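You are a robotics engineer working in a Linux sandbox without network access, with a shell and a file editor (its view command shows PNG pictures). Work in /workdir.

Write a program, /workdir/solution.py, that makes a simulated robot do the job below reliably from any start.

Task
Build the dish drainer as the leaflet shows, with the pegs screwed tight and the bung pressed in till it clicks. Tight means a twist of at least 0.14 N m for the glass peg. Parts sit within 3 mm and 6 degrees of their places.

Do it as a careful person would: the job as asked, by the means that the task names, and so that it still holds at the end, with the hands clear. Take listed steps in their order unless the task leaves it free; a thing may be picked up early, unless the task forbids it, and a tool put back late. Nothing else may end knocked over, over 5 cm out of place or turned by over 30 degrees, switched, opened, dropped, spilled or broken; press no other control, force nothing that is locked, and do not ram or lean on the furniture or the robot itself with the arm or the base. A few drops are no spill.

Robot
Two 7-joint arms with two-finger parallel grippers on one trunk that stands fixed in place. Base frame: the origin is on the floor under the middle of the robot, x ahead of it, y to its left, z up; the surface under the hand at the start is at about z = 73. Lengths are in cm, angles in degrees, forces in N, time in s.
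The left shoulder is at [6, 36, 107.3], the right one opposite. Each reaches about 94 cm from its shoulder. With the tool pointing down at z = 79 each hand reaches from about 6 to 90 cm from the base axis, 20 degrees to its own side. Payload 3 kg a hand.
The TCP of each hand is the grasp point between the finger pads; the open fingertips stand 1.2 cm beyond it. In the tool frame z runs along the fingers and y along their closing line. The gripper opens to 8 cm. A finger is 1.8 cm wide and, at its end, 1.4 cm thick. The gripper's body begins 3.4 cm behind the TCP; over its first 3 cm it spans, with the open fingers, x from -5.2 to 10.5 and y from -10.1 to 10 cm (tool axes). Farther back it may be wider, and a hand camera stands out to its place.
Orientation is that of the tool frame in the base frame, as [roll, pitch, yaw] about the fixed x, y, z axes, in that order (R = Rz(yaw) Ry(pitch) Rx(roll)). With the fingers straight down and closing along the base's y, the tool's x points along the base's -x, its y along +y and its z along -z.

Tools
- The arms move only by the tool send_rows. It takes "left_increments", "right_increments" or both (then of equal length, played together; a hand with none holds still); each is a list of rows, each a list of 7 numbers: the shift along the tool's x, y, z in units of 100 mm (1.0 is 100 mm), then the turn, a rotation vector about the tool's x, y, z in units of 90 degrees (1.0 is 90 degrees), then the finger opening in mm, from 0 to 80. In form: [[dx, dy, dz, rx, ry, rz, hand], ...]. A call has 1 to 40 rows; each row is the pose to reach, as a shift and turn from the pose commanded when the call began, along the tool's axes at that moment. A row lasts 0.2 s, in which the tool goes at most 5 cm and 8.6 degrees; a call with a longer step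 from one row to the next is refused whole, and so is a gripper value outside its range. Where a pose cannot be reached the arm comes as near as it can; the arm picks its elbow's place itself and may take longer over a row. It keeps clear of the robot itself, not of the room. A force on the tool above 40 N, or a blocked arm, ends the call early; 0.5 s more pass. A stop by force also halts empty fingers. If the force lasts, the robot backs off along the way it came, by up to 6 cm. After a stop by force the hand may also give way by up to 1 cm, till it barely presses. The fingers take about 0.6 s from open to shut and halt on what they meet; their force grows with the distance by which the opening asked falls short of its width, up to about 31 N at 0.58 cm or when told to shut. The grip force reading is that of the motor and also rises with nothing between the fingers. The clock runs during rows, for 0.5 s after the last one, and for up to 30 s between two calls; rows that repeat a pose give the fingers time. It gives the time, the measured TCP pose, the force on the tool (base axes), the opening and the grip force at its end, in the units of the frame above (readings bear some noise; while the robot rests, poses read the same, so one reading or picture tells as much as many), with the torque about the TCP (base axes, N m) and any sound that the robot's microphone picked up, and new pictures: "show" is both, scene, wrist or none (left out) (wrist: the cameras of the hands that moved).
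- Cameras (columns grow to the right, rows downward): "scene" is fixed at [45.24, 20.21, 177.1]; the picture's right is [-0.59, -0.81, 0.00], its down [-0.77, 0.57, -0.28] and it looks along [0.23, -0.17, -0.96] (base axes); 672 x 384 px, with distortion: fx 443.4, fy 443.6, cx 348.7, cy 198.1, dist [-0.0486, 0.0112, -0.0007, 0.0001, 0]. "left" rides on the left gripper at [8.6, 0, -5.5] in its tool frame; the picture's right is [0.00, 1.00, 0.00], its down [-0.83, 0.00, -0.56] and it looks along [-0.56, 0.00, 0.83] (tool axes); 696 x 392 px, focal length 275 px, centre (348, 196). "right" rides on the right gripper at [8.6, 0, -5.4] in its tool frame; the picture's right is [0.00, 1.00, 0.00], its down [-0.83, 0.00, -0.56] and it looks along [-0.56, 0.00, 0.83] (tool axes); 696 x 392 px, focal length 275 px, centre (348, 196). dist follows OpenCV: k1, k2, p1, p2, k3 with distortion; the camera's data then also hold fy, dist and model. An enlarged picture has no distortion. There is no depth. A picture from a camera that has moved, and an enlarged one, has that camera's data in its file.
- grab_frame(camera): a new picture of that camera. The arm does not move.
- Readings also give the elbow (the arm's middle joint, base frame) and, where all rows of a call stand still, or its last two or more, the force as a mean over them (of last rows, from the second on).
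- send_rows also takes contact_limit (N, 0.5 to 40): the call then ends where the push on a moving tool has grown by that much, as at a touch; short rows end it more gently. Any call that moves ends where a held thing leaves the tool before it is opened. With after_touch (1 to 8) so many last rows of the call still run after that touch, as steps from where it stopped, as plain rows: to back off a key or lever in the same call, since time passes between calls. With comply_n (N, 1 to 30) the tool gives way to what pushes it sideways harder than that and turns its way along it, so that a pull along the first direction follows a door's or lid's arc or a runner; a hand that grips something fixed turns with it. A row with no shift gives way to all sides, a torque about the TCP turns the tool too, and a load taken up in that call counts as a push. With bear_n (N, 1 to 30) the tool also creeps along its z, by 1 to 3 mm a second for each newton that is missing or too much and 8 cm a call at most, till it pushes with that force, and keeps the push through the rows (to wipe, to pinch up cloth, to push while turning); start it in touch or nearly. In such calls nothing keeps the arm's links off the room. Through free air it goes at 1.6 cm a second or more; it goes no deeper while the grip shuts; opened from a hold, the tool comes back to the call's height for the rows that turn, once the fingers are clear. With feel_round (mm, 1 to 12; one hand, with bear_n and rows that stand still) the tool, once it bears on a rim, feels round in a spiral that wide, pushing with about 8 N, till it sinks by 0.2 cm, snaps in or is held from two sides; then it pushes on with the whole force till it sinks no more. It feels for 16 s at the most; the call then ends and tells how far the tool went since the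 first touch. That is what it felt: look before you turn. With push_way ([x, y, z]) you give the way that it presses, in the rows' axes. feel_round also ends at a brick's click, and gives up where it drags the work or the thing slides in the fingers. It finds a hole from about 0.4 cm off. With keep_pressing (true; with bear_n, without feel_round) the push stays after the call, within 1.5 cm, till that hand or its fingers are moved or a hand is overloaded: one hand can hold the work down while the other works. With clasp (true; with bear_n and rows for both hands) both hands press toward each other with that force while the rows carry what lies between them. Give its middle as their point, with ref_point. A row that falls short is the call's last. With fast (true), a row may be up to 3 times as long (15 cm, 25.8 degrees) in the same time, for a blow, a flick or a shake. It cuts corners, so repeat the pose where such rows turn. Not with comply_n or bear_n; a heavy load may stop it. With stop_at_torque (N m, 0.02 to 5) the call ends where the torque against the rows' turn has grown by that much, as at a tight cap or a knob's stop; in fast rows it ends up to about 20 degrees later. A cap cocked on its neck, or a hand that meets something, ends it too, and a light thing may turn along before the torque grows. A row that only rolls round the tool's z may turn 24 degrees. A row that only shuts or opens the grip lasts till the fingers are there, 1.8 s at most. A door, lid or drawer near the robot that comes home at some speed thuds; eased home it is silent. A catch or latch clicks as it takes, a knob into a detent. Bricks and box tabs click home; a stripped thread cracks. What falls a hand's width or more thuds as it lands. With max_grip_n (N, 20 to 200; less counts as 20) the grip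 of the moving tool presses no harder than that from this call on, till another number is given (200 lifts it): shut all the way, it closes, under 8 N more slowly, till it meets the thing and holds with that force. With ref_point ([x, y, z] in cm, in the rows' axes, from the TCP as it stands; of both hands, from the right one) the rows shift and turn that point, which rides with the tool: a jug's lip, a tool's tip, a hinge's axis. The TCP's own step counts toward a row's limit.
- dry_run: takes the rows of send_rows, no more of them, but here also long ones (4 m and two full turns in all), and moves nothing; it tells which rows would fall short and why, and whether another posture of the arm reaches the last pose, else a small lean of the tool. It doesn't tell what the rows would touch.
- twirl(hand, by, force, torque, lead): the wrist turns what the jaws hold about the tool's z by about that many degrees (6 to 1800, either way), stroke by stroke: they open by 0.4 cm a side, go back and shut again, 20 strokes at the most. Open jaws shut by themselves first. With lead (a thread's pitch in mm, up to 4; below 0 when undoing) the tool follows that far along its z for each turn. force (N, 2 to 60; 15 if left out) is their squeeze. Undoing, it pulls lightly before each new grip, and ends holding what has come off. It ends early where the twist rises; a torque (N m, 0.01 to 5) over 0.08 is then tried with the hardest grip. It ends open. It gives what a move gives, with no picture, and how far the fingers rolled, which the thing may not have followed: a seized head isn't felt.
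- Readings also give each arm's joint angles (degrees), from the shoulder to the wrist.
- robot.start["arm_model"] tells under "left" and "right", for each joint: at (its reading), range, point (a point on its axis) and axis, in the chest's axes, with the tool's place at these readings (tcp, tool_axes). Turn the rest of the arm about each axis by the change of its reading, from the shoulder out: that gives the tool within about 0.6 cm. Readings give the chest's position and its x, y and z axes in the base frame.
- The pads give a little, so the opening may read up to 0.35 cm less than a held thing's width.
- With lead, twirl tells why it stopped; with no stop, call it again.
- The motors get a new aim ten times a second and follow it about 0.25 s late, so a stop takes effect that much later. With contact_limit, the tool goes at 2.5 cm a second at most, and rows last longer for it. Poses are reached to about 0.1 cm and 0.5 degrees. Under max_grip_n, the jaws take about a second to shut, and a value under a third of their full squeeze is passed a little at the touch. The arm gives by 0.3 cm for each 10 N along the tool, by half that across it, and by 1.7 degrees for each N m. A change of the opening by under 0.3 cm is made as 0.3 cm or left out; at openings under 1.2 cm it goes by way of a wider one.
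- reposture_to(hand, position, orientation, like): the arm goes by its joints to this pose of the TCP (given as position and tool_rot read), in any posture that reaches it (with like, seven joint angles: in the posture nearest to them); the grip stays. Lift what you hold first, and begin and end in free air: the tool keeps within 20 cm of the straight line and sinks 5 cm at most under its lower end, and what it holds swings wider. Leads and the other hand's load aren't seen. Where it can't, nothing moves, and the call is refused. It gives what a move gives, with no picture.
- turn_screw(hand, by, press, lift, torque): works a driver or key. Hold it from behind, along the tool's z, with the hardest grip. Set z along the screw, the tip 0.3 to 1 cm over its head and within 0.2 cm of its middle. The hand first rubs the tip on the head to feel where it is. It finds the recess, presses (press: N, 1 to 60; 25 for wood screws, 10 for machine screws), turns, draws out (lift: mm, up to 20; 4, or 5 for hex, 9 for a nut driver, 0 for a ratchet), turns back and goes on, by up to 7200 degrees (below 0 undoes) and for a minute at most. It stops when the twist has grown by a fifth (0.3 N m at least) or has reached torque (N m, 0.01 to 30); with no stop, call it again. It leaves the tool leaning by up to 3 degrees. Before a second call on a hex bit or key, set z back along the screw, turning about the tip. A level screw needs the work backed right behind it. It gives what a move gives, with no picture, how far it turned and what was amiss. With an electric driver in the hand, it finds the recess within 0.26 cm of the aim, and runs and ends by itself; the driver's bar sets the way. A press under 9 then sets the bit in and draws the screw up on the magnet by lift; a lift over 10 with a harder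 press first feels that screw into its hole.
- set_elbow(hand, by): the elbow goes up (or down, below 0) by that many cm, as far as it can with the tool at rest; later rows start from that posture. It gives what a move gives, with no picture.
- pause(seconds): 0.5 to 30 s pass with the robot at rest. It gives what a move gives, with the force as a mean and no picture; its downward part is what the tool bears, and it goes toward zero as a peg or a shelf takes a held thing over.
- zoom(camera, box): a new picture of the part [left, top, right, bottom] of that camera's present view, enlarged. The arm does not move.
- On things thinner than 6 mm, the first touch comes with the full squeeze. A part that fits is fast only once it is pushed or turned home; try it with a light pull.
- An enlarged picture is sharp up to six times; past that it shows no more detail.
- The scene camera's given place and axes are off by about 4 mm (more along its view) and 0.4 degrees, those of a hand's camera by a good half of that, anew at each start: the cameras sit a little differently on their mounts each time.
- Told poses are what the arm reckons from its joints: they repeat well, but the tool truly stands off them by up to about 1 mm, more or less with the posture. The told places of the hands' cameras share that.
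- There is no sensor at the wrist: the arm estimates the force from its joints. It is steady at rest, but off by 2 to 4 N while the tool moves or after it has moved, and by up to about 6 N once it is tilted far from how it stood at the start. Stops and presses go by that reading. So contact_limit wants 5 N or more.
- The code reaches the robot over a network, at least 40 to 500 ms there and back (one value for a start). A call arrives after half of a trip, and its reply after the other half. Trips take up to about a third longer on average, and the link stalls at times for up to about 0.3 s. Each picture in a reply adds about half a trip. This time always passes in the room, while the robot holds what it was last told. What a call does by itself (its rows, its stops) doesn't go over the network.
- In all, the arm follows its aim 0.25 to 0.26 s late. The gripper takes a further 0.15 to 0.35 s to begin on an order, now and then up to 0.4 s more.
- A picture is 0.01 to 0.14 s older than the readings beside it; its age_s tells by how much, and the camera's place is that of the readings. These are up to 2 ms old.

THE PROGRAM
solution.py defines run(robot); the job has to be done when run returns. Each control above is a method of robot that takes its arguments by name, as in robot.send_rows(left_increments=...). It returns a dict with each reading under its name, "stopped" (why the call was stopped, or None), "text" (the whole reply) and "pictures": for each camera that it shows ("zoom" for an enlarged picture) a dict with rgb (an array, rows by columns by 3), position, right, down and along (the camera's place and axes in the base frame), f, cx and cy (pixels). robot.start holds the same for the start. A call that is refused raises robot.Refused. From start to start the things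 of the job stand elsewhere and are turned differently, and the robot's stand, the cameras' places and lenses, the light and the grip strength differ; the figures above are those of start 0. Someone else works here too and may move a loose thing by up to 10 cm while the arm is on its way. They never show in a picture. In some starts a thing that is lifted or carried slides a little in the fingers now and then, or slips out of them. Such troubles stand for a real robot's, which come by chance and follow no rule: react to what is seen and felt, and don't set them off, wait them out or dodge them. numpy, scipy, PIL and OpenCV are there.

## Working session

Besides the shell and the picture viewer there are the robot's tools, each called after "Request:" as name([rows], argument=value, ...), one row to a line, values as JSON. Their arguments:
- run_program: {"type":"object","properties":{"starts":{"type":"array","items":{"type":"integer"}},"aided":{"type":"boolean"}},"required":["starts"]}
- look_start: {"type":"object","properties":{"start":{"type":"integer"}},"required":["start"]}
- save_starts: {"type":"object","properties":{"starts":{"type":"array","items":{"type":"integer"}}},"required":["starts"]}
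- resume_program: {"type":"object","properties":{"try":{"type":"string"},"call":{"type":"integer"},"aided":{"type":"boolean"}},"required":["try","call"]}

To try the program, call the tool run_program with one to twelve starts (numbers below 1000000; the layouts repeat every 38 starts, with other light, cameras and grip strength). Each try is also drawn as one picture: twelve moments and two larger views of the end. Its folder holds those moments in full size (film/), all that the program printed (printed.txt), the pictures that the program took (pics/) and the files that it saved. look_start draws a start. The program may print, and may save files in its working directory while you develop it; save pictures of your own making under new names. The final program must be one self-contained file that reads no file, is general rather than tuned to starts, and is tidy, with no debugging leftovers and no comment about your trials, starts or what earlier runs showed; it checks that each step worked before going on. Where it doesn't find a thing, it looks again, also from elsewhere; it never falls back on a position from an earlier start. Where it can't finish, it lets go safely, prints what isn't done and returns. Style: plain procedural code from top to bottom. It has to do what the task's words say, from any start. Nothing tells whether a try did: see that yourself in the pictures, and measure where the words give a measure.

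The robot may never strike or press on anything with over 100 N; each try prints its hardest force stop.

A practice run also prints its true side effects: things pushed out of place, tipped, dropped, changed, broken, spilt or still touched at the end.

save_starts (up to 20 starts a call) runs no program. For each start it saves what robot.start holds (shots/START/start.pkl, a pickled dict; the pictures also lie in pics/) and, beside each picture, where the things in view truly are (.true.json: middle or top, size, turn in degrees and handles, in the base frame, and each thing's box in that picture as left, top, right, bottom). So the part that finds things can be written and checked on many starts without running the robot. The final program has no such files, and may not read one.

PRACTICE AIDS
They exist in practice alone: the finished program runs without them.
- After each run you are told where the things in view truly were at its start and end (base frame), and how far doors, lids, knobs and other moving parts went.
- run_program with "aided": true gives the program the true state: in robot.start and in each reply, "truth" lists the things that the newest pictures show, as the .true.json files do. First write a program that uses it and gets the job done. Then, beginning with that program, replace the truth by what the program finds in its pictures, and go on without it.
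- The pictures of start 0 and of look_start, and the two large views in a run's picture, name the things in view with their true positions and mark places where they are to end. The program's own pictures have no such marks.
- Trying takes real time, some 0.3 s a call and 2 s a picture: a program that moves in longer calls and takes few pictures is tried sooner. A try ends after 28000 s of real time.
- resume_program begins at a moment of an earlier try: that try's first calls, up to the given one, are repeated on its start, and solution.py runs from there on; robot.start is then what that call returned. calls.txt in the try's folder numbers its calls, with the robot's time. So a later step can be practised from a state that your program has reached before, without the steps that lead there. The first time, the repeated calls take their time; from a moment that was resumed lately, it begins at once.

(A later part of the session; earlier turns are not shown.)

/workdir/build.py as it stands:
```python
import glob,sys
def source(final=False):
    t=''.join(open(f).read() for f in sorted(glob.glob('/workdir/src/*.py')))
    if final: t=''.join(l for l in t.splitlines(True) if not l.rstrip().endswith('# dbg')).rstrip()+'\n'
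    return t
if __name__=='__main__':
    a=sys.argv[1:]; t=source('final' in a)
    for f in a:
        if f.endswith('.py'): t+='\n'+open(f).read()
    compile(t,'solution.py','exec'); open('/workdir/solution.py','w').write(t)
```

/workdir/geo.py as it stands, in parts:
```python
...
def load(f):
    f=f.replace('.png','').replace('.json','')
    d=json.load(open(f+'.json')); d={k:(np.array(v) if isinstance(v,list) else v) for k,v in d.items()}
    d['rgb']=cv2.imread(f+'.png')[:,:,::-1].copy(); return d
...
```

```bash
cd /workdir && cat src/10_head.py src/15_parts.py src/20_vision.py src/90_dbg.py
```

```text
"""Builds the dish drainer: rails, pegs, hoops, bung, cutlery holder, divider.

Lengths are in cm, angles in degrees, poses are 4 x 4 matrices in the robot's base frame.
"""
import itertools

import cv2
import numpy as np
from scipy.spatial.transform import Rotation

HANDS = ("left", "right")
UP = np.array([0.0, 0.0, 1.0])
S = {}  # the robot, its last readings and what is known of the things on the table


# ---------------------------------------------------------------- poses

def turn(axis, degrees):
    T = np.eye(4)
    axis = np.eye(3)["xyz".index(axis)] if isinstance(axis, str) else axis
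    T[:3, :3] = Rotation.from_rotvec(np.radians(degrees) * axis).as_matrix()
    return T


def shift(x, y, z):
    T = np.eye(4)
    T[:3, 3] = x, y, z
    return T


def inv(T):
    out = np.eye(4)
    out[:3, :3] = T[:3, :3].T
    out[:3, 3] = -T[:3, :3].T @ T[:3, 3]
    return out


def carry(T, points):
    return np.asarray(points, float) @ T[:3, :3].T + T[:3, 3]


def nudge(x):
    """The pose of a shift x[:3] and a rotation vector x[3:]."""
    T = shift(*x[:3])
    T[:3, :3] = Rotation.from_rotvec(np.radians(x[3:6])).as_matrix()
    return T


def as_six(T):
    return np.r_[T[:3, 3], Rotation.from_matrix(T[:3, :3]).as_rotvec(degrees=True)]


def unit(v):
    return v / (np.linalg.norm(v, axis=-1, keepdims=True) + 1e-12)


def angle(a, b):
    return np.degrees(np.arccos(np.clip(unit(a) @ unit(b), -1, 1)))


def heading(v):
    return np.degrees(np.arctan2(v[1], v[0]))


def wrap(degrees):
    return (degrees + 180) % 360 - 180


DOWN = turn("y", 180)  # the tool pointing down, its camera on the robot's side


# ---------------------------------------------------------------- shapes, as convex sets of corners

def block(xs, ys, zs):
    return np.array(list(itertools.product(xs, ys, zs)), float)


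def circle(radius, z, n=32):
    a = np.linspace(0, 2 * np.pi, n, endpoint=False)
    return np.c_[radius * np.cos(a), radius * np.sin(a), np.full(n, z)]


def lathe(*profile):
    return np.vstack([circle(radius, z) for radius, z in profile])


def rounded(half_x, half_y, radius, z):
    a = np.radians(np.add.outer([0, 90, 180, 270], np.linspace(0, 90, 6)))
    x = np.array([[1], [-1], [-1], [1]]) * (half_x - radius) + radius * np.cos(a)
    y = np.array([[1], [1], [-1], [-1]]) * (half_y - radius) + radius * np.sin(a)
    return np.c_[x.ravel(), y.ravel(), np.full(x.size, z)]


# ---------------------------------------------------------------- the kit
# A part's frame has z up as it is fitted, and its origin in the middle of its underside. The base's frame
# has x toward the leaflet and y toward the hoops; its origin lies on the parts board.

BOARD_THICKNESS = 1.0
STUDS = [(x, y) for x in (5.5, -5.5) for y in (-6.7, 13.9)]
STUD_TOP, BOSS_TOP, RAIL_HEIGHT = 4.5, 1.6, 2.0
RAIL_HOLES = (-10.3, -6.4, -3.2, 0.0, 3.2, 6.4, 10.3)
DRAIN = (-5.8, -12.2, 1.57)
FRAME = (2.85, -12.0)

BASE = {"pieces": [(np.vstack([rounded(9.5, 16.0, 1.38, z) for z in (0.53, 1.73)]), "white")],
        "rims": [(circle(0.72, DRAIN[2]) + (DRAIN[0], DRAIN[1], 0), UP, "hole")]}


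# ---------------------------------------------------------------- pictures

# hue of each material against white, as (log red/green, log blue/green), and its spread
HUES = {"wood": (0.31, -0.48, 0.15), "mint": (-0.30, -0.18, 0.10), "green": (-0.42, -0.27, 0.19),
        "orange": (0.78, -0.88, 0.24), "board": (-0.14, 0.10, 0.07), "white": (0.0, 0.0, 0.08)}


def camera_pose(picture):
    T = shift(*picture["position"])
    T[:3, :3] = Rotation.from_matrix(np.c_[picture["right"], picture["down"], picture["along"]]).as_matrix()
    return T


def make_view(hand, picture, width):
    """A picture together with the tool pose and finger opening at which it was taken."""
    return {"hand": hand, "rgb": picture["rgb"].astype(np.float32), "f": picture["f"], "width": width,
            "centre": np.array([picture["cx"], picture["cy"]]) - 0.5,
            "tool": camera_pose(picture) @ inv(S["told_mount"][hand])}


def eye(view):
    return view["tool"] @ S["mount"][view["hand"]]


def project(view, points, camera=None):
    q = carry(inv(eye(view) if camera is None else camera), points)
    return view["centre"] + view["f"] * q[..., :2] / np.maximum(q[..., 2:], 0.5)


def on_level(view, pixels, z):
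    """Where the rays through these pixels meet the level z."""
    camera = eye(view)
    flat = (np.asarray(pixels, float) - view["centre"]) / view["f"]
    rays = np.concatenate([flat, np.ones_like(flat[..., :1])], -1) @ camera[:3, :3].T
    return camera[:3, 3] + rays * (z - camera[2, 3]) / np.minimum(rays[..., 2:], -1e-3)


def white_level(rgb):
    """The colour of the table top, the largest bright area above the fingers."""
    pixels = rgb[:260].reshape(-1, 3).astype(float) + 2
    return np.median(pixels[pixels.sum(1) > np.percentile(pixels.sum(1), 75)], axis=0)


def likeness(hand, rgb, material):
    """How much these colours look like the material, from 0 to 1."""
    c = (rgb + 2) / S["white"][hand]
    level = c[..., 1]
    red, blue = np.log(c[..., 0] / level), np.log(c[..., 2] / level)
    if material == "dark":
        return np.clip((0.40 - c.max(-1)) / 0.12, 0, 1) * np.exp(-(np.hypot(red, blue) / 0.2) ** 4)
    a, b, spread = HUES[material]
    like = np.exp(-0.7 * (np.hypot(red - a, blue - b) / spread) ** 4)
    if material == "white":
        like = like * np.clip((level - 0.3) / 0.15, 0, 1)
    return like


def mask_of(view, material):
    if material not in view:
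        view[material] = likeness(view["hand"], cv2.GaussianBlur(view["rgb"], (0, 0), 1.0), material)
    return view[material]


def hull_of(view, corners):
    pixels = project(view, corners).astype(np.float32)
    order = cv2.convexHull(pixels, returnPoints=False).ravel()
    return pixels[order], order


def paint(view, pieces, grow=0):
    """The pixels that these convex pieces cover."""
    canvas = np.zeros(view["rgb"].shape[:2], np.uint8)
    for corners in pieces:
        if carry(inv(eye(view)), corners)[:, 2].max() > 1:
            cv2.fillConvexPoly(canvas, np.round(hull_of(view, corners)[0] * 4).astype(np.int32), 1, shift=2)
    return cv2.dilate(canvas, np.ones((2 * grow + 1,) * 2, np.uint8)) if grow else canvas


def sample(image, pixels, fill=0):
    pixels = np.asarray(pixels, np.float32)
    out = cv2.remap(image, pixels.reshape(len(pixels), -1, 2), None, cv2.INTER_LINEAR,
                    borderMode=cv2.BORDER_CONSTANT, borderValue=fill)
    return out.reshape(pixels.shape[:-1] + image.shape[2:])


def finger_pieces(width):
    """Pads, finger ends and finger roots, in the tool's frame."""
    pieces = []
    for side in (-1, 1):
        def slab(y0, y1, z):
            return block((-0.9, 0.9), (side * (width / 2 + y0), side * (width / 2 + y1)), (z,))
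        pieces += [np.vstack([slab(0.05, 1.4, 1.2), slab(0.05, 1.4, -1.2)]),
                   np.vstack([slab(0.9, 1.7, -1.1), slab(1.6, 3.0, -3.4)])]
    return pieces


def hidden_mask(view, others=(), grow=4):
    fingers = [carry(view["tool"], piece) for piece in finger_pieces(view["width"])]
    return paint(view, fingers + list(others), grow)


# ---------------------------------------------------------------- fitting shapes to edges

def walk(view, T, starts, ends, inside, gap=7.0):
    """Points about `gap` pixels apart along segments, with their normals away from the pixel `inside`."""
    a, b = project(view, carry(T, starts)), project(view, carry(T, ends))
    length = np.minimum(np.linalg.norm(b - a, axis=1), 3000) + 1e-9
    reached = np.r_[0, np.cumsum(length)]
    at = np.arange(gap / 2, reached[-1], gap)
    k = np.searchsorted(reached, at) - 1
    share = ((at - reached[k]) / length[k])[:, None]
    depth_a, depth_b = (np.maximum(carry(inv(eye(view)) @ T, p[k])[:, 2:], 0.5) for p in (starts, ends))
    share = share * depth_a / (share * depth_a + (1 - share) * depth_b)
    normals = unit((b - a)[k] @ np.array([[0, 1], [-1, 0]]))
    normals *= np.sign(np.sum(normals * (a[k] - inside), axis=1))[:, None]
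    return starts[k] + share * (ends[k] - starts[k]), normals


def outline(view, shape, T, hidden):
    """The shape's visible outline and the rims of its holes: (points, normals, material) in groups."""
    groups = []
    pieces = [carry(T, corners) for corners, _ in shape["pieces"]]
    for i, (corners, material) in enumerate(shape["pieces"]):
        if material is None:
            continue
        hull, order = hull_of(view, pieces[i])
        points, normals = walk(view, T, corners[order], corners[np.roll(order, -1)], hull.mean(0))
        if len(points):
            covered = paint(view, pieces[:i] + pieces[i + 1:])
            keep = sample(covered, project(view, carry(T, points)) + 2.5 * normals) == 0
            groups.append((points[keep], normals[keep], material))
    for rim, facing, material in shape.get("rims", ()):
        if unit(eye(view)[:3, 3] - carry(T, rim.mean(0))) @ T[:3, :3] @ facing > 0.3:
            middle = project(view, carry(T, rim.mean(0)))
            groups.append(walk(view, T, rim, np.roll(rim, -1, 0), middle, 4.0) + (material,))
    visible = []
    for points, normals, material in groups:
        if len(points):
            world = carry(T, points)
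            pixels = project(view, world)
            keep = (sample(hidden, pixels, 1) == 0) & (carry(inv(eye(view)), world)[:, 2] > 2)
            keep &= np.all((pixels > 5) & (pixels < np.array(hidden.shape[::-1]) - 6), axis=1)
            if keep.any():
                visible.append((points[keep], normals[keep], material))
    return visible


def find_edges(view, pixels, normals, material, reach):
    """Offsets along the normals to the edge that has the material on its inner side; nan where there is none."""
    steps = np.arange(-reach - 3, reach + 3.01, 0.5)
    across = normals @ np.array([[0, 1], [-1, 0]])
    grid = (pixels[:, None, None] + steps[:, None, None] * normals[:, None, None]
            + np.array([-1.5, 0, 1.5])[:, None] * across[:, None, None])
    colours = sample(view["rgb"], np.clip(grid, 0, np.array(view["rgb"].shape[1::-1]) - 1)).mean(2)
    inner, outer = colours[:, :-12], colours[:, 12:]
    rise = np.sum((colours[:, 8:-4] - colours[:, 4:-8]) * unit(outer - inner), -1)
    brighter = np.log((outer.sum(-1) + 9) / (inner.sum(-1) + 9))
    if material == "hole":
        gate = np.clip(brighter / 0.15, 0, 1)
    elif material == "dark":
        gate = np.clip(brighter / 0.15, 0, 1) * likeness(view["hand"], inner, "dark")
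    elif material == "white":
        gate = np.clip(-brighter / 0.15, 0, 1) * likeness(view["hand"], inner, "white")
    else:
        gate = likeness(view["hand"], inner, material) * (1 - 0.8 * likeness(view["hand"], outer, material))
    strength = rise * gate / S["white"][view["hand"]][1]
    rows = np.arange(len(pixels))
    best = np.argmax(strength * np.exp(-0.5 * (steps[6:-6] / reach) ** 2), axis=1)
    found = strength[rows, best] > 0.03
    for _ in range(3):
        best = np.clip(best, 1, rise.shape[1] - 2)
        best = best - 1 + np.argmax([rise[rows, best - 1], rise[rows, best], rise[rows, best + 1]], axis=0)
    found &= (best > 0) & (best < rise.shape[1] - 1)
    best = np.clip(best, 1, rise.shape[1] - 2)
    low, peak, high = rise[rows, best - 1], rise[rows, best], rise[rows, best + 1]
    vertex = np.clip(0.5 * (high - low) / np.maximum(2 * peak - low - high, 1e-6), -1, 1)
    return np.where(found, steps[6:-6][best] + 0.5 * vertex, np.nan)


def match(view, groups, T, reach):
    """Pairs outline points with edges: (points, normals, the edges' places along the normals)."""
    points, normals, places = [np.zeros((0, 3))], [np.zeros((0, 2))], [np.zeros(0)]
    for p, n, material in groups:
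        pixels = project(view, carry(T, p))
        points.append(p)
        normals.append(n)
        places.append(np.sum(pixels * n, 1) + find_edges(view, pixels, n, material, reach))
    return np.vstack(points), np.vstack(normals), np.concatenate(places)


def misses(view, pairs, T, camera=None):
    points, normals, places = pairs
    return np.sum(project(view, carry(T, points), camera) * normals, 1) - places


def solve(errors, x, spread, scale):
    """Robust least squares on pixel errors, with x drawn toward zero by its spread."""
    for _ in range(3):
        r = errors(x)
        seen = np.isfinite(r)
        J = np.stack([(errors(x + 1e-3 * e) - r)[seen] / 1e-3 for e in np.eye(len(x))], 1)
        weights = 1 / (1 + (r[seen] / scale) ** 2) ** 2
        x = x - np.linalg.solve(J.T * weights @ J + np.diag(spread ** -2.0),
                                J.T @ (weights * r[seen]) + x / spread ** 2)
    return x


def fit(shape, T, views, spread, play=0.5, pivot=None, others=()):
    """Moves the pose T, by about `play` at most, till the shape's edges lie on those in the views.

    `spread` is how far it may shift along and turn about the axes of `pivot`. Returns the pose and the
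    share of the outline that found its edge."""
    pivot = shift(*T[:3, 3]) if pivot is None else pivot
    spread = np.maximum(spread, 1e-4)
    hidden = [hidden_mask(view, others) for view in views]

    def posed(x):
        return pivot @ nudge(x) @ inv(pivot) @ T

    x, last = np.zeros(6), np.zeros(0)
    for share in (1.0, 1.0, 0.5, 0.25, 0.0, 0.0):
        pairs, widest = [], 0
        for view, mask in zip(views, hidden):
            reach = max(3, round(share * play * view["f"] / np.linalg.norm(eye(view)[:3, 3] - T[:3, 3])))
            pairs.append(match(view, outline(view, shape, posed(x), mask), posed(x), reach))
            widest = max(widest, reach)

        def errors(x):
            return np.concatenate([misses(view, p, posed(x)) for view, p in zip(views, pairs)])

        x = solve(errors, x, spread, 0.5 * widest)
        last = errors(x)
    for view, p in zip(views, pairs): draw(view, p, posed(x))  # dbg
    return posed(x), np.sum(np.abs(last) < 1.5) / max(len(last), 25)


import os, pickle, time, traceback  # dbg
np.set_printoptions(precision=2, suppress=True, linewidth=220)  # dbg
def note(*a):  # dbg
    with open(S.get("logfile", "log.txt"), "a") as f: print(S.get("reply", {}).get("time_s", ""), *a, file=f)  # dbg
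def draw(view, pairs, T):  # dbg
    im = view.setdefault("dbg", np.ascontiguousarray(np.clip(view["rgb"] * 190 / S["white"][view["hand"]][1], 0, 255).astype(np.uint8)[:, :, ::-1]))  # dbg
    for p, r in zip(project(view, carry(T, pairs[0])), misses(view, pairs, T)):  # dbg
        cv2.circle(im, (int(round(p[0])), int(round(p[1]))), 1, (0, 255, 0) if abs(r) < 1.5 else (0, 0, 255), -1)  # dbg
    if "tag" in view: cv2.imwrite(view["tag"] + ".jpg", im)  # dbg
```

```bash
cd /workdir && cat t6.py t7.py t8.py geo.py lib1.py; ls runs runs/006_start0 runs/006_start0/pics shots/0 shots/0/pics
```

```text
import build,glob,json,pickle,mont,geo
exec(build.source())
from scipy.optimize import least_squares
np.set_printoptions(precision=3)
Bs={0:(71.5,-1.5),3:(66.5,8.5),4:(66.5,3.5),6:(66.5,3.5),7:(66.5,3.5),8:(66.5,-6.5),13:(66.5,3.5),16:(66.5,-6.5)}
def setup(s):
    st=pickle.load(open(f'shots/{s}/start.pkl','rb'))
    S['told_mount']={};S['white']={}
    for h in HANDS:
        T=shift(*st[h+'_position']); T[:3,:3]=Rotation.from_euler('xyz',st[h+'_tool_rot'],degrees=True).as_matrix()
        S['told_mount'][h]=inv(T)@camera_pose(st['pictures'][h]); S['white'][h]=white_level(st['pictures'][h]['rgb'])
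    S['mount']=dict(S['told_mount'])
def views(s,h):
    f=sorted(glob.glob(f'runs/006_start{s}/pics/*zoom.png'))[:12]; f=f[:6] if h=='right' else f[6:]
    return [make_view(h,geo.load(x),4.0 if i==5 else 8.0) for i,x in enumerate(f)]
if __name__=='__main__':
  ims=[]
  for s in Bs:
    setup(s)
    for h in HANDS:
        V=views(s,h); T0=shift(*Bs[s],74)
        for v in (V[0],V[3],V[4]):
            T,q=fit(BASE,T0,[v],[1,1,1,1,1,1],0.8)
            if s in (0,3): print(s,h,as_six(inv(T0)@T),round(q,2))
        if s in (0,13): ims+=[V[0]['dbg'],V[4]['dbg']]
  mont.mont(ims[:4],'v/a.png',2,1,0)
from t6 import *
import scipy.sparse as sp
def base_shape(g):
    return {"pieces": [(np.vstack([rounded(g[0], g[1], g[2], g[3]), rounded(g[0]-g[4], g[1]-g[4], g[2]-g[4], g[9])]), "white")],"rims": [(circle(g[5], g[6]) + (g[7], g[8], 0), UP, "hole")]}
def finger_lines(f,w):
    L=[]
    for s in (-1,1):
        y=lambda d: s*(w/2+d)
        L+=[((f[0],y(f[1]),-0.3),(f[0],y(f[1]+f[7]),0.7),(f[0],y(.5),0)),((-0.7,y(f[2]+f[8]),f[3]),(0.7,y(f[2]),f[3]),(0,y(.5),f[3])),
            ((f[0],y(.35),f[4]),(f[0],y(.85),f[4]),(f[0],y(.5),0)),((f[5],y(.35),f[3]+f[6]),(f[5],y(.75),f[3]+f[6]),(0,y(.5),f[3]))]
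    return np.array(L,float)
g0=np.array([9.5,16,1.38,1.73,0,.72,1.56,-5.8,-12.2,.52,.32,10.3,3.2,0,0,0]); f0=np.array([.88,.94,.86,-.45,.96,-.9,0,0,0])
sg=np.array([.03,.03,.3,.3,.3,.1,.3,.3,.3,.3,.1,.1,.1,.1,.1,.1]); sf=np.array([.02,.3,.3,.3,.3,.02,.01,.1,.1])
D=[]
for s in Bs:
    setup(s)
    for h in HANDS: D.append(dict(s=s,h=h,V=views(s,h),told=S['told_mount'][h],white=S['white'][h],x=np.zeros(6+18),T0=shift(*Bs[s],74)))
g=g0.copy(); f=f0.copy()
def cam(d,i,x):
    v=d['V'][i]; k={0:0,3:1,4:2}.get(i)
    return v['tool']@(nudge(x[6+6*k:12+6*k]) if k is not None else np.eye(4))@d['told']@nudge(x[:6])
def collect(d,reach,fingers):
    h=d['h']; S['white'][h]=d['white']; S['mount'][h]=d['told']@nudge(d['x'][:6]); P=[]
    for i in (0,3,4):
        v=dict(d['V'][i]); v['tool']=cam(d,i,d['x'])@inv(S['mount'][h]); sh=base_shape(g)
        p,n,pl=match(v,outline(v,sh,d['T0'],hidden_mask(v)),d['T0'],reach)
        # derivative of the points by the geometry
        ring=np.hypot(p[:,0]-g[7],p[:,1]-g[8])<1; low=(~ring)*(1-(p[:,2]-g[9])/(g[3]-g[9])); G=np.zeros((len(p),3,16)); G[:,2,9]=low; o=~ring
        sx,sy=np.sign(p[:,0]),np.sign(p[:,1]); q=np.c_[np.maximum(abs(p[:,0])-(g[0]-g[2]),0)*sx,np.maximum(abs(p[:,1])-(g[1]-g[2]),0)*sy]; nn=unit(q)
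        G[:,0,0]=sx*o; G[:,1,1]=sy*o; G[:,:2,2]=(nn-np.c_[sx,sy])*o[:,None]; G[:,2,3]=o*(1-low); G[:,:2,4]=-nn*low[:,None]
        G[:,:2,5]=unit(p[:,:2]-g[7:9])*ring[:,None]; G[:,2,6]=ring; G[:,0,7]=ring; G[:,1,8]=ring
        P.append(('b',i,p,n,pl,G,g.copy()))
        for y in {0:[-21.2],3:[-21.2,-27],4:[-21.2],6:[-21.2,-27],7:[-27],8:[-21.2],13:[-27],16:[-21.2,-27]}[d['s']]:
            if reach>4 or h=='left': continue
            for k,hx in enumerate([-g[11],-2*g[12],-g[12],0,g[12],2*g[12],g[11]]):
                sh={'pieces':[],'rims':[(circle(g[10],2.)+(1+hx,y,0),UP,'hole')]}
                p,n,pl=match(v,outline(v,sh,d['T0'],hidden_mask(v)),d['T0'],reach)
                if len(p):
                    G=np.zeros((len(p),3,16)); G[:,:2,10]=unit(p[:,:2]-(1+hx,y)); G[:,0,11]=[-1,0,0,0,0,0,1][k]; G[:,0,12]=[0,-2,-1,0,1,2,0][k]
                    P.append(('b',i,p,n,pl,G,g.copy()))
            sh={'pieces':[(block((-10.5-g[13],12.5+g[13]),(y-1.1-g[14],y+1.1+g[14]),(g[15],2)),'wood')]}
            p,n,pl=match(v,outline(v,sh,d['T0'],hidden_mask(v)),d['T0'],reach)
            if len(p):
                G=np.zeros((len(p),3,16)); G[:,0,13]=(p[:,0]-1)/11.5; G[:,1,14]=(p[:,1]-y)/1.1; G[:,2,15]=(2-p[:,2])/2
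                P.append(('b',i,p,n,pl,G,g.copy()))
    if fingers:
      for i in (1,2,5):
        v=d['V'][i]; L=finger_lines(f,v['width'])
        for j,(a,b,c) in enumerate(L):
            p,n=walk(v,v['tool'],a[None],b[None],project(v,carry(v['tool'],c)),5.)
            uv=project(v,carry(v['tool'],p)); k=np.all((uv>5)&(uv<[690,386]),1)
            if k.any():
                p,n,pl=match(v,[(p[k],n[k],'dark')],v['tool'],fingers); P.append(('f',i,j,np.linalg.norm(p-a,axis=1)/np.linalg.norm(b-a),n,pl))
    d['P']=P
def res(d,x,g,f):
    r=[]
    for e in d['P']:
        v=d['V'][e[1]]
        if e[0]=='b': r.append(misses(v,(e[2]+e[5]@(g-e[6]),e[3],e[4]),d['T0'],cam(d,e[1],x)))
        else:
            a,b,c=finger_lines(f,v['width'])[e[2]]; r.append(.5*misses(v,(a+e[3][:,None]*(b-a),e[4],e[5]),v['tool'],cam(d,e[1],x)))
    return np.concatenate(r)
sx=np.r_[[.5]*3,[.4]*3,np.tile([.04]*3+[.04]*3,3)]
for it,(reach,fr) in enumerate([(14,0),(8,0),(4,0),(4,0),(4,20),(4,20),(3,10),(3,10),(3,5),(3,4),(3,4)]):
    N=25+24*len(D); H=np.zeros((N,N)); b=np.zeros(N); al=[]
    for k,d in enumerate(D):
        collect(d,reach,fr); z=np.r_[g,f,d['x']]; F=lambda z:res(d,z[25:],z[:16],z[16:25]); r=F(z); ok=np.isfinite(r)
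        J=np.stack([(F(z+1e-4*e)-r)[ok]/1e-4 for e in np.eye(49)],1); r=r[ok]; w=1/(1+(r/(max(reach,fr/2)*.4))**2)**2*2; al.append(r)
        ix=np.r_[:25,25+24*k:49+24*k]; H[np.ix_(ix,ix)]+=J.T*w@J; b[ix]+=J.T@(w*r)
    z=np.r_[g-g0,f-f0,np.concatenate([d['x'] for d in D])]; sg_=np.r_[sg*(1 if it>0 else .01),sf,np.tile(sx,len(D))]
    dz=-np.linalg.solve(H+np.diag(sg_**-2.),b+z/sg_**2); g=g+dz[:16]; f=f+dz[16:25]
    for k,d in enumerate(D): d['x']=d['x']+dz[25+24*k:49+24*k]
    if it>9: print(it,np.median(abs(np.concatenate(al))),g,f)
X=np.array([d['x'][:6] for d in D]); print(X.mean(0),X.std(0))
pickle.dump({(d['s'],d['h']):d['told']@nudge(d['x'][:6]) for d in D},open('v/mounts.pkl','wb'))

ims=[]
for d in (D[1],D[2]):
  S['white'][d['h']]=d['white']; S['mount'][d['h']]=d['told']@nudge(d['x'][:6])
  for e in d['P']:
    if e[0]=='f':
        v=d['V'][e[1]]; a,b,c=finger_lines(f,v['width'])[e[2]]; draw(v,(a+e[3][:,None]*(b-a),e[4],e[5]),v['tool'])
  ims+=[d['V'][1]['dbg'],d['V'][5]['dbg']]
mont.mont(ims,'v/a.png',2,.9,0)
from t6 import *
M=pickle.load(open('v/mounts.pkl','rb'))
def use(s): setup(s); S['mount']={h:M[s,h] for h in HANDS}
def V(run,k,h,w=8.): return make_view(h,geo.load(glob.glob(f'runs/{run}/pics/{k:03d}_*.png')[0]),w)
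def pfit(make,p0,sp,T,vs,reaches=(10,6,4,3,3),others=()):
    p=np.array(p0,float); sp=np.array(sp,float)
    for reach in reaches:
        sh=make(p); allv=lambda s:np.vstack([c for c,_ in s['pieces']]+[r[0] for r in s.get('rims',())]); A=allv(sh)
        G=np.stack([(allv(make(p+1e-3*e))-A)/1e-3 for e in np.eye(len(p))],-1); P=[]
        for v in vs:
            pts,n,pl=match(v,outline(v,sh,T,hidden_mask(v,others)),T,reach)
            d=np.linalg.norm(pts[:,None]-A,axis=2)+1e-6; i=np.argsort(d,1)[:,0]
            # second corner: the one for which the point lies on the segment
            e=d+d[np.arange(len(i)),i][:,None]-np.linalg.norm(A[i][:,None]-A,axis=2); e[np.arange(len(i)),i]=9; j=np.argmin(e+1e-4*d,1)
            a=(d[np.arange(len(i)),i]/(d[np.arange(len(i)),i]+d[np.arange(len(i)),j]))[:,None,None]
            P.append((pts,n,pl,G[i]*(1-a)+G[j]*a))
        base=p-np.array(p0)
        err=lambda x:np.concatenate([misses(v,(q[0]+q[3]@(x-base),q[1],q[2]),T) for v,q in zip(vs,P)])
        x=solve(err,base,sp,reach*.4); p=np.array(p0)+x
    for v,q in zip(vs,P): draw(v,(q[0]+q[3]@(x-base),q[1],q[2]),T)
    return p,round(float(np.nanmedian(abs(err(x)))),2)
if __name__=='__main__':
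    use(0); T0=shift(71.5,-1.5,74)
    R={k:V('003_start0',k,'right') for k in (5,7,9,12,14)}; L={k:V('003_start0',k,'left') for k in (22,24,26,29,31,34)}
    for k,v in list(R.items())+list(L.items()):
        if k in (31,26,34): continue
        T,q=fit(BASE,T0,[v],[.1,.1,.1,.03,.03,.05],.3); v['tool']=T0@inv(T)@v['tool']; v.pop('dbg')
    stud=lambda p:{'pieces':[(lathe((p[2],2.3),(p[2],3.5))+(p[0],p[1],0),'hole')]}
    for xy,vs in [((-5.5,-6.7),[R[9],R[12],R[14]]),((5.5,-6.7),[R[12],R[14],R[9]]),((-5.5,13.9),[L[29],L[34]])]:
        print('stud',pfit(stud,[*xy,.28],[.2,.2,.1],T0,vs,(5,4,3,3)))
    def hoop(p):
        x0,y0,half,top,bend,r=p; a=np.radians(np.linspace(0,90,7))
        path=[(half,2.2,0)]+[(half-bend+bend*np.cos(t),top-bend+bend*np.sin(t),t) for t in a]
        path=path+[(-x,z,np.pi-t) for x,z,t in path[::-1]]
        c=circle(r,0,16); rings=[np.c_[x0+x+c[:,0]*np.cos(t),y0+c[:,1],z+c[:,0]*np.sin(t)] for x,z,t in path]
        return {'pieces':[(np.vstack(rings[i:i+2]),'dark') for i in range(len(rings)-1)]}
    for y in (21.6,24.8,34.4): print('hoop',pfit(hoop,[8,y,5.5,8.9,2,.3],[.2,.2,.2,.3,1,.1],T0,[L[24],L[26]],(12,8,6,4,3,3)))
    hold=lambda p:{'pieces':[(carry(shift(p[0],p[1],0)@turn('z',p[2]),np.vstack([rounded(p[3],p[4],p[5],p[6]),rounded(p[7],p[8],p[5],0)])),'green')]}
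    print('holder',pfit(hold,[-10.2,33.6,-29,2.8,4.2,.5,9,2.8,4.2],[.2,.2,2,.1,.1,.3,.05,.2,.2],T0,[L[31],L[34],L[29]]))
    div=lambda p:{'pieces':[(carry(shift(p[0],p[1],0)@turn('y',p[2]),block((-.2,.2),(-p[3],p[3]),(0,10.4))),'white')]}
    a=V('004_start0',16,'right'); b=V('004_start0',18,'right')
    bung=lambda p:{'pieces':[(lathe((p[2],p[3]),(p[2],p[4]),(p[5],p[8]))+(p[0],p[1],0),'orange'),(lathe((p[6],0),(p[7],p[3]))+(p[0],p[1],0),'orange')]}
    print('bung',pfit(bung,[3.9,-37.2,1.2,.8,2.,1.05,.6,.7,2.2],[.2,.2,.1,.3,.2,.1,.2,.05,.02],T0,[a,b],(14,10,6,4,3)))
    peg=lambda p:{'pieces':[(lathe((p[2],0),(p[2],p[3]))+(p[0],p[1],0),'wood'),(lathe((p[4],p[3]),(p[4],p[5]),(p[6],p[7]))+(p[0],p[1],0),'mint')]}
    for k in (0,1): print('peg',pfit(peg,[-10.5+5.8*k,-33.5,.9,7.2,.95,8.3,.8,8.6],[.1,.1,.1,.1,.1,.3,.2,.02],T0,[b]))
    for k,pts in [(31,[(332,101),(343,101),(360,101),(371,101),(350,93),(350,275),(333,270),(343,270),(358,270),(369,270),(337,115),(337,250)])]:
        print(carry(inv(T0@shift(-10.2,33.6,0)@turn('z',-29)),on_level(L[31],pts,82.6))[:,:2].T)
    v=R[7]; print('frame',(on_level(v,[(262,178),(372,178),(374,331),(268,331),(257,173),(378,173),(380,338),(263,338)],75.73)-T0[:3,3])[:,:2].T)
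    mont.mont([R[9]['dbg'],L[26]['dbg'],L[34]['dbg'],a['dbg'],b['dbg'],L[24]['dbg']],'v/a.png',3,.75,0)
import json,numpy as np,cv2
np.set_printoptions(precision=2,suppress=True,linewidth=170)
def load(f):
    f=f.replace('.png','').replace('.json','')
    d=json.load(open(f+'.json')); d={k:(np.array(v) if isinstance(v,list) else v) for k,v in d.items()}
    d['rgb']=cv2.imread(f+'.png')[:,:,::-1].copy(); return d
def ray(p,u,v):
    d=p['along']+p['right']*(u-p['cx'])/p['f']+p['down']*(v-p['cy'])/p['f']; return d/np.linalg.norm(d)
def onz(p,u,v,z):
    d=ray(p,u,v); return p['position']+d*(z-p['position'][2])/d[2]
def tri(obs):
    A=np.zeros((3,3));b=np.zeros(3)
    for p,u,v in obs:
        d=ray(p,u,v);M=np.eye(3)-np.outer(d,d);A+=M;b+=M@p['position']
    X=np.linalg.solve(A,b)
    return X,np.array([np.linalg.norm(np.cross(X-p['position'],ray(p,u,v))) for p,u,v in obs])
def proj(pic,P):
    d=np.array(P)-pic['position']; z=d@pic['along']
    return np.stack([pic['cx']+pic['f']*(d@pic['right'])/z, pic['cy']+pic['f']*(d@pic['down'])/z],-1)
import numpy as np
from scipy.spatial.transform import Rotation as Rot
np.set_printoptions(precision=2,suppress=True,linewidth=200)
DOWN=np.diag([-1.,1,-1])
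def rz(a): return Rot.from_euler('z',a,degrees=True).as_matrix()
def ry(a): return Rot.from_euler('y',a,degrees=True).as_matrix()
def rx(a): return Rot.from_euler('x',a,degrees=True).as_matrix()
def att(yaw=0,lean=0): return rz(yaw)@ry(-lean)@DOWN
S={}
def init(robot):
    S['robot']=robot; S['r']=robot.start; S['g']={h:(80 if robot.start[h+'_width']>7.8 else 0) for h in ('left','right')}
    S['c']={h:pose(h) for h in ('left','right')}
def pose(h):
    r=S['r']; return np.array(r[h+'_position']),Rot.from_euler('xyz',r[h+'_tool_rot'],degrees=True).as_matrix()
def show(h,r,tag=''):
    S['r']=r; p1,R1=pose(h); p,R=S['c'][h]
    print(h[0],tag,r['time_s'],p1,'e',p1-p,Rot.from_matrix(R1@R.T).as_rotvec(degrees=True),'F',r[h+'_contact_force'],'T',r[h+'_torque'],'w',r[h+'_width'],r[h+'_gripper_force'],r['stopped'] or '', extra(r))
def move(h,p=None,R=None,g=None,step=4.0,turn=8.0,hold=0,tag='',**kw):
    p0,R0=S['c'][h]
    p=p0 if p is None else np.array(p,float); R=R0 if R is None else R
    if g is not None: S['g'][h]=g
    d=R0.T@(p-p0); w=Rot.from_matrix(R0.T@R).as_rotvec(degrees=True)
    n=int(max(1,np.ceil(np.linalg.norm(d)/step),np.ceil(np.linalg.norm(w)/turn)))
    rows=[list(d*k/n/10)+list(w*k/n/90)+[S['g'][h]] for k in range(1,n+1)]
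    rows+=[rows[-1]]*hold
    r=S['robot'].send_rows(**{h+'_increments':rows},**kw); S['c'][h]=(p,R)
    show(h,r,tag)
    if r['stopped'] or 'bear_n' in kw or 'comply_n' in kw: S['c'][h]=pose(h)
    return r
def rel(h,d,**kw): return move(h,S['c'][h][0]+d,**kw)
def extra(r):
    return ' | '.join(l for l in r['text'].split('\n') if not l.startswith(('left_','right_','chest','time_s')) and 'joints allow' not in l)
def proj(pic,P):
    d=np.array(P)-pic['position']; z=d@pic['along']
    return pic['cx']+pic['f']*(d@pic['right'])/z, pic['cy']+pic['f']*(d@pic['down'])/z
def campic(h):
    p,R=pose(h)
    return dict(position=p+R@[8.6,0,-5.45],right=R@[0,1,0],down=R@[-.8265,0,-.563],along=R@[-.563,0,.8265],f=275.4,cx=348,cy=196)
def zoomat(h,P,k):
    u,v=proj(campic(h),P); w=348/k; hh=196/k
    u=np.clip(u,w,696-w); v=np.clip(v,hh,392-hh)
    return S['robot'].zoom(camera=h,box=[int(u-w),int(v-hh),int(u+w),int(v+hh)])['pictures']['zoom']
def lookpose(P,R,dist):
    return np.array(P)-R@(np.array([8.6,0,-5.45])+dist*np.array([-.563,0,.8265]))
def zoomscene(P,k):
    pic=S['robot'].start['pictures']['scene']
    u,v=proj(pic,P); w=336/k; hh=192/k
    u=np.clip(u,w,672-w); v=np.clip(v,hh,384-hh)
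    return S['robot'].zoom(camera='scene',box=[int(u-w),int(v-hh),int(u+w),int(v+hh)])['pictures']['zoom']
runs:
002_start0
003_start0
004_start0
005_start0
006_start0
006_start13
006_start16
006_start3
006_start4
006_start6
006_start7
006_start8

runs/006_start0:
calls.txt
film
film.png
pics
printed.txt
solution.py

runs/006_start0/pics:
000_left.json
000_left.png
000_right.json
000_right.png
000_scene.json
000_scene.png
003_zoom.json
003_zoom.png
004_zoom.json
004_zoom.png
005_zoom.json
005_zoom.png
007_zoom.json
007_zoom.png
010_zoom.json
010_zoom.png
012_zoom.json
012_zoom.png
015_zoom.json
015_zoom.png
016_zoom.json
016_zoom.png
017_zoom.json
017_zoom.png
020_zoom.json
020_zoom.png
022_zoom.json
022_zoom.png
024_zoom.json
024_zoom.png
030_zoom.json
030_zoom.png
032_zoom.json
032_zoom.png
039_zoom.json
039_zoom.png
041_zoom.json
041_zoom.png

shots/0:
pics
start.pkl

shots/0/pics:
000_left.json
000_left.png
000_left.true.json
000_right.json
000_right.png
000_right.true.json
000_scene.json
000_scene.png
000_scene.true.json
```

View /workdir/start0/pics/000_scene.png

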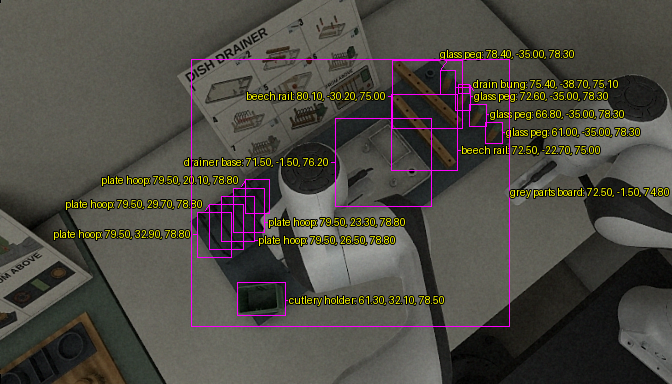

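```bash
cd /workdir && ls runs/002_start0/pics runs/003_start0/pics runs/004_start0/pics runs/005_start0/pics | grep png | tr '\n' ' '; ls v; cat runs/005_start0/calls.txt | cut -c1-200 | head -70; python3 -c "
import pickle
st=pickle.load(open('shots/0/start.pkl','rb'))
print([k for k in st]); print(st['arm_model']); print(st['text'])"
```

```text
000_left.png 000_right.png 000_scene.png 001_zoom.png 002_zoom.png 003_zoom.png 004_zoom.png 005_zoom.png 006_zoom.png 007_zoom.png 008_zoom.png 000_left.png 000_right.png 000_scene.png 002_zoom.png 005_zoom.png 007_zoom.png 009_zoom.png 012_zoom.png 014_zoom.png 016_zoom.png 018_zoom.png 022_zoom.png 024_zoom.png 026_zoom.png 029_zoom.png 031_zoom.png 034_zoom.png 000_left.png 000_right.png 000_scene.png 002_zoom.png 005_zoom.png 007_zoom.png 010_zoom.png 011_zoom.png 013_zoom.png 016_zoom.png 018_zoom.png 000_left.png 000_right.png 000_scene.png 007_right.png 013_zoom.png 029_right.png 035_zoom.png 046_right.png 051_zoom.png 053_zoom.png 056_zoom.png 059_zoom.png 062_zoom.png a.png
cor003.npy
mounts.pkl
1 2.2 s send_rows
2 4.6 s send_rows
3 10.8 s send_rows
4 12.6 s send_rows
5 13.9 s send_rows
6 14.0 s grab_frame
7 16.9 s send_rows
8 18.9 s send_rows
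9 19.9 s send_rows
10 20.9 s send_rows
11 20.9 s zoom
12 22.2 s send_rows
13 23.4 s send_rows
14 24.7 s send_rows
15 25.9 s send_rows
16 27.3 s send_rows
17 28.9 s send_rows
18 30.2 s send_rows
19 33.2 s send_rows
20 39.4 s send_rows
21 41.0 s send_rows
22 42.6 s send_rows
23 42.6 s grab_frame
24 45.7 s send_rows
25 47.7 s send_rows
26 48.6 s send_rows
27 49.6 s send_rows
28 49.7 s zoom
29 50.9 s send_rows
30 52.2 s send_rows
31 53.8 s send_rows
32 55.2 s send_rows
33 58.2 s send_rows
34 59.5 s send_rows
35 61.5 s send_rows
36 62.5 s send_rows
37 62.6 s grab_frame
38 64.6 s send_rows
39 66.0 s send_rows
40 67.0 s send_rows
41 67.0 s zoom
42 68.3 s send_rows
43 68.4 s zoom
44 117.7 s twirl
45 117.7 s zoom
46 167.4 s twirl
47 167.5 s zoom
48 217.7 s twirl
49 217.9 s zoom
50 219.5 s send_rows
51 220.6 s send_rows
['stopped', 'text', 'time_s', 'left_position', 'left_tool_rot', 'left_contact_force', 'left_torque', 'left_width', 'left_gripper_force', 'left_joint angles', 'left_elbow', 'right_position', 'right_tool_rot', 'right_contact_force', 'right_torque', 'right_width', 'right_gripper_force', 'right_joint angles', 'right_elbow', 'chest position', 'chest axes', 'pictures', 'arm_model']
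{'left': {'at': [17.73, 14.06, 4.33, 110.36, -1.28, 55.66, 22.72], 'range': [[-164.0, 164.0], [-99.0, 99.0], [-164.0, 164.0], [6.0, 174.0], [-164.0, 164.0], [-33.0, 179.0], [-209.0, 119.0]], 'point': [[6.0, 36.0, 0.0], [6.0, 36.0, 0.0], [13.31, 33.66, 30.65], [20.72, 30.64, 28.65], [54.34, 16.81, 13.78], [54.34, 16.81, 13.78], [62.46, 13.43, 3.07]], 'axis': [[0.0, 0.0, -1.0], [0.3046, 0.9525, 0.0], [-0.2314, 0.074, -0.97], [0.3734, 0.9275, -0.0183], [-0.7617, 0.3178, 0.5647], [0.3851, 0.9229, 0.0001], [0.0006, -0.0004, 1.0]], 'slides': [False, False, False, False, False, False, False], 'tcp': [62.45, 13.43, -6.93], 'tool_axes': [[-1.0, -0.0012, 0.0006], [-0.0012, 1.0, 0.0004], [-0.0006, 0.0004, -1.0]]}, 'right': {'at': [10.15, -18.15, 6.82, 147.01, 2.68, 51.01, 14.82], 'range': [[-164.0, 164.0], [-99.0, 99.0], [-164.0, 164.0], [6.0, 174.0], [-164.0, 164.0], [-33.0, 179.0], [-209.0, 119.0]], 'point': [[6.0, -36.0, 0.0], [6.0, -36.0, 0.0], [-3.69, -37.73, 30.03], [3.8, -35.4, 32.58], [37.56, -25.99, 14.85], [37.56, -25.99, 14.85], [46.07, -23.73, 4.15]], 'axis': [[0.0, 0.0, 1.0], [-0.1762, 0.9843, 0.0], [-0.3066, -0.0549, 0.9503], [-0.2861, 0.9575, -0.037], [0.7514, 0.2003, -0.6287], [-0.258, 0.9661, -0.0006], [0.0007, -0.0004, -1.0]], 'slides': [False, False, False, False, False, False, False], 'tcp': [46.08, -23.73, -5.85], 'tool_axes': [[-1.0, -0.0023, -0.0007], [-0.0023, 1.0, -0.0004], [0.0007, -0.0004, -1.0]]}}
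time_s: 0.0
left_position: [62.47, 13.46, 100.35]
left_tool_rot: [-180.0, 0.0, -179.9]
left_contact_force: [0.0, 0.0, 0.0]
left_torque: [0.0, 0.0, 0.0]
left_width: 8.0
left_gripper_force: 0.0
left_joint angles: [17.7, 14.1, 4.3, 110.4, -1.3, 55.7, 22.7]
left_elbow: [20.69, 30.59, 136.01]
right_position: [46.08, -23.71, 101.44]
right_tool_rot: [-180.0, 0.0, -179.8]
right_contact_force: [0.0, 0.0, 0.0]
right_torque: [0.0, 0.0, 0.0]
right_width: 8.0
right_gripper_force: 0.0
right_joint angles: [10.2, -18.1, 6.8, 147.0, 2.7, 51.0, 14.8]
right_elbow: [3.8, -35.4, 139.89]
chest position: [0.01, -0.01, 107.3]
chest axes: [[1.0, 0.0004, 0.0], [-0.0004, 1.0, 0.0], [0.0, 0.0, 1.0]]
```

```bash
cd /workdir && python3 mont.py v/a.png 3 0.62 runs/002_start0/pics/00[1-8]_zoom.png runs/003_start0/pics/002_zoom.png; python3 mont.py v/b.png 3 0.7 runs/005_start0/pics/{007_right,013_zoom,029_right,035_zoom,046_right,051_zoom,053_zoom,056_zoom,059_zoom}.png; cat mont.py
```

```text
import sys, numpy as np, cv2
def bright(im,g=0.6):
    im=im.astype(np.float32); m=np.percentile(im,99.5)
    return (np.clip(im/m,0,1)**g*255).astype(np.uint8)
def mont(files,out,cols=2,scale=1.0,g=0.7):
    ims=[cv2.imread(f) if isinstance(f,str) else f for f in files]
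    ims=[bright(i,g) if g else i for i in ims]
    h=max(i.shape[0] for i in ims); w=max(i.shape[1] for i in ims)
    rows=(len(ims)+cols-1)//cols
    M=np.zeros((rows*h,cols*w,3),np.uint8)
    for k,i in enumerate(ims):
        M[k//cols*h:k//cols*h+i.shape[0],k%cols*w:k%cols*w+i.shape[1]]=i
        if isinstance(files[k],str): cv2.putText(M,'/'.join(files[k].split('/')[-3:]).replace('pics/','').replace('.png',''),(k%cols*w+4,k//cols*h+14),0,0.45,(0,255,255),1)
    if scale!=1: M=cv2.resize(M,None,fx=scale,fy=scale,interpolation=cv2.INTER_AREA if scale<1 else cv2.INTER_CUBIC)
    cv2.imwrite(out,M)
if __name__=='__main__':
    mont(sys.argv[4:],sys.argv[1],int(sys.argv[2]),float(sys.argv[3]))
```

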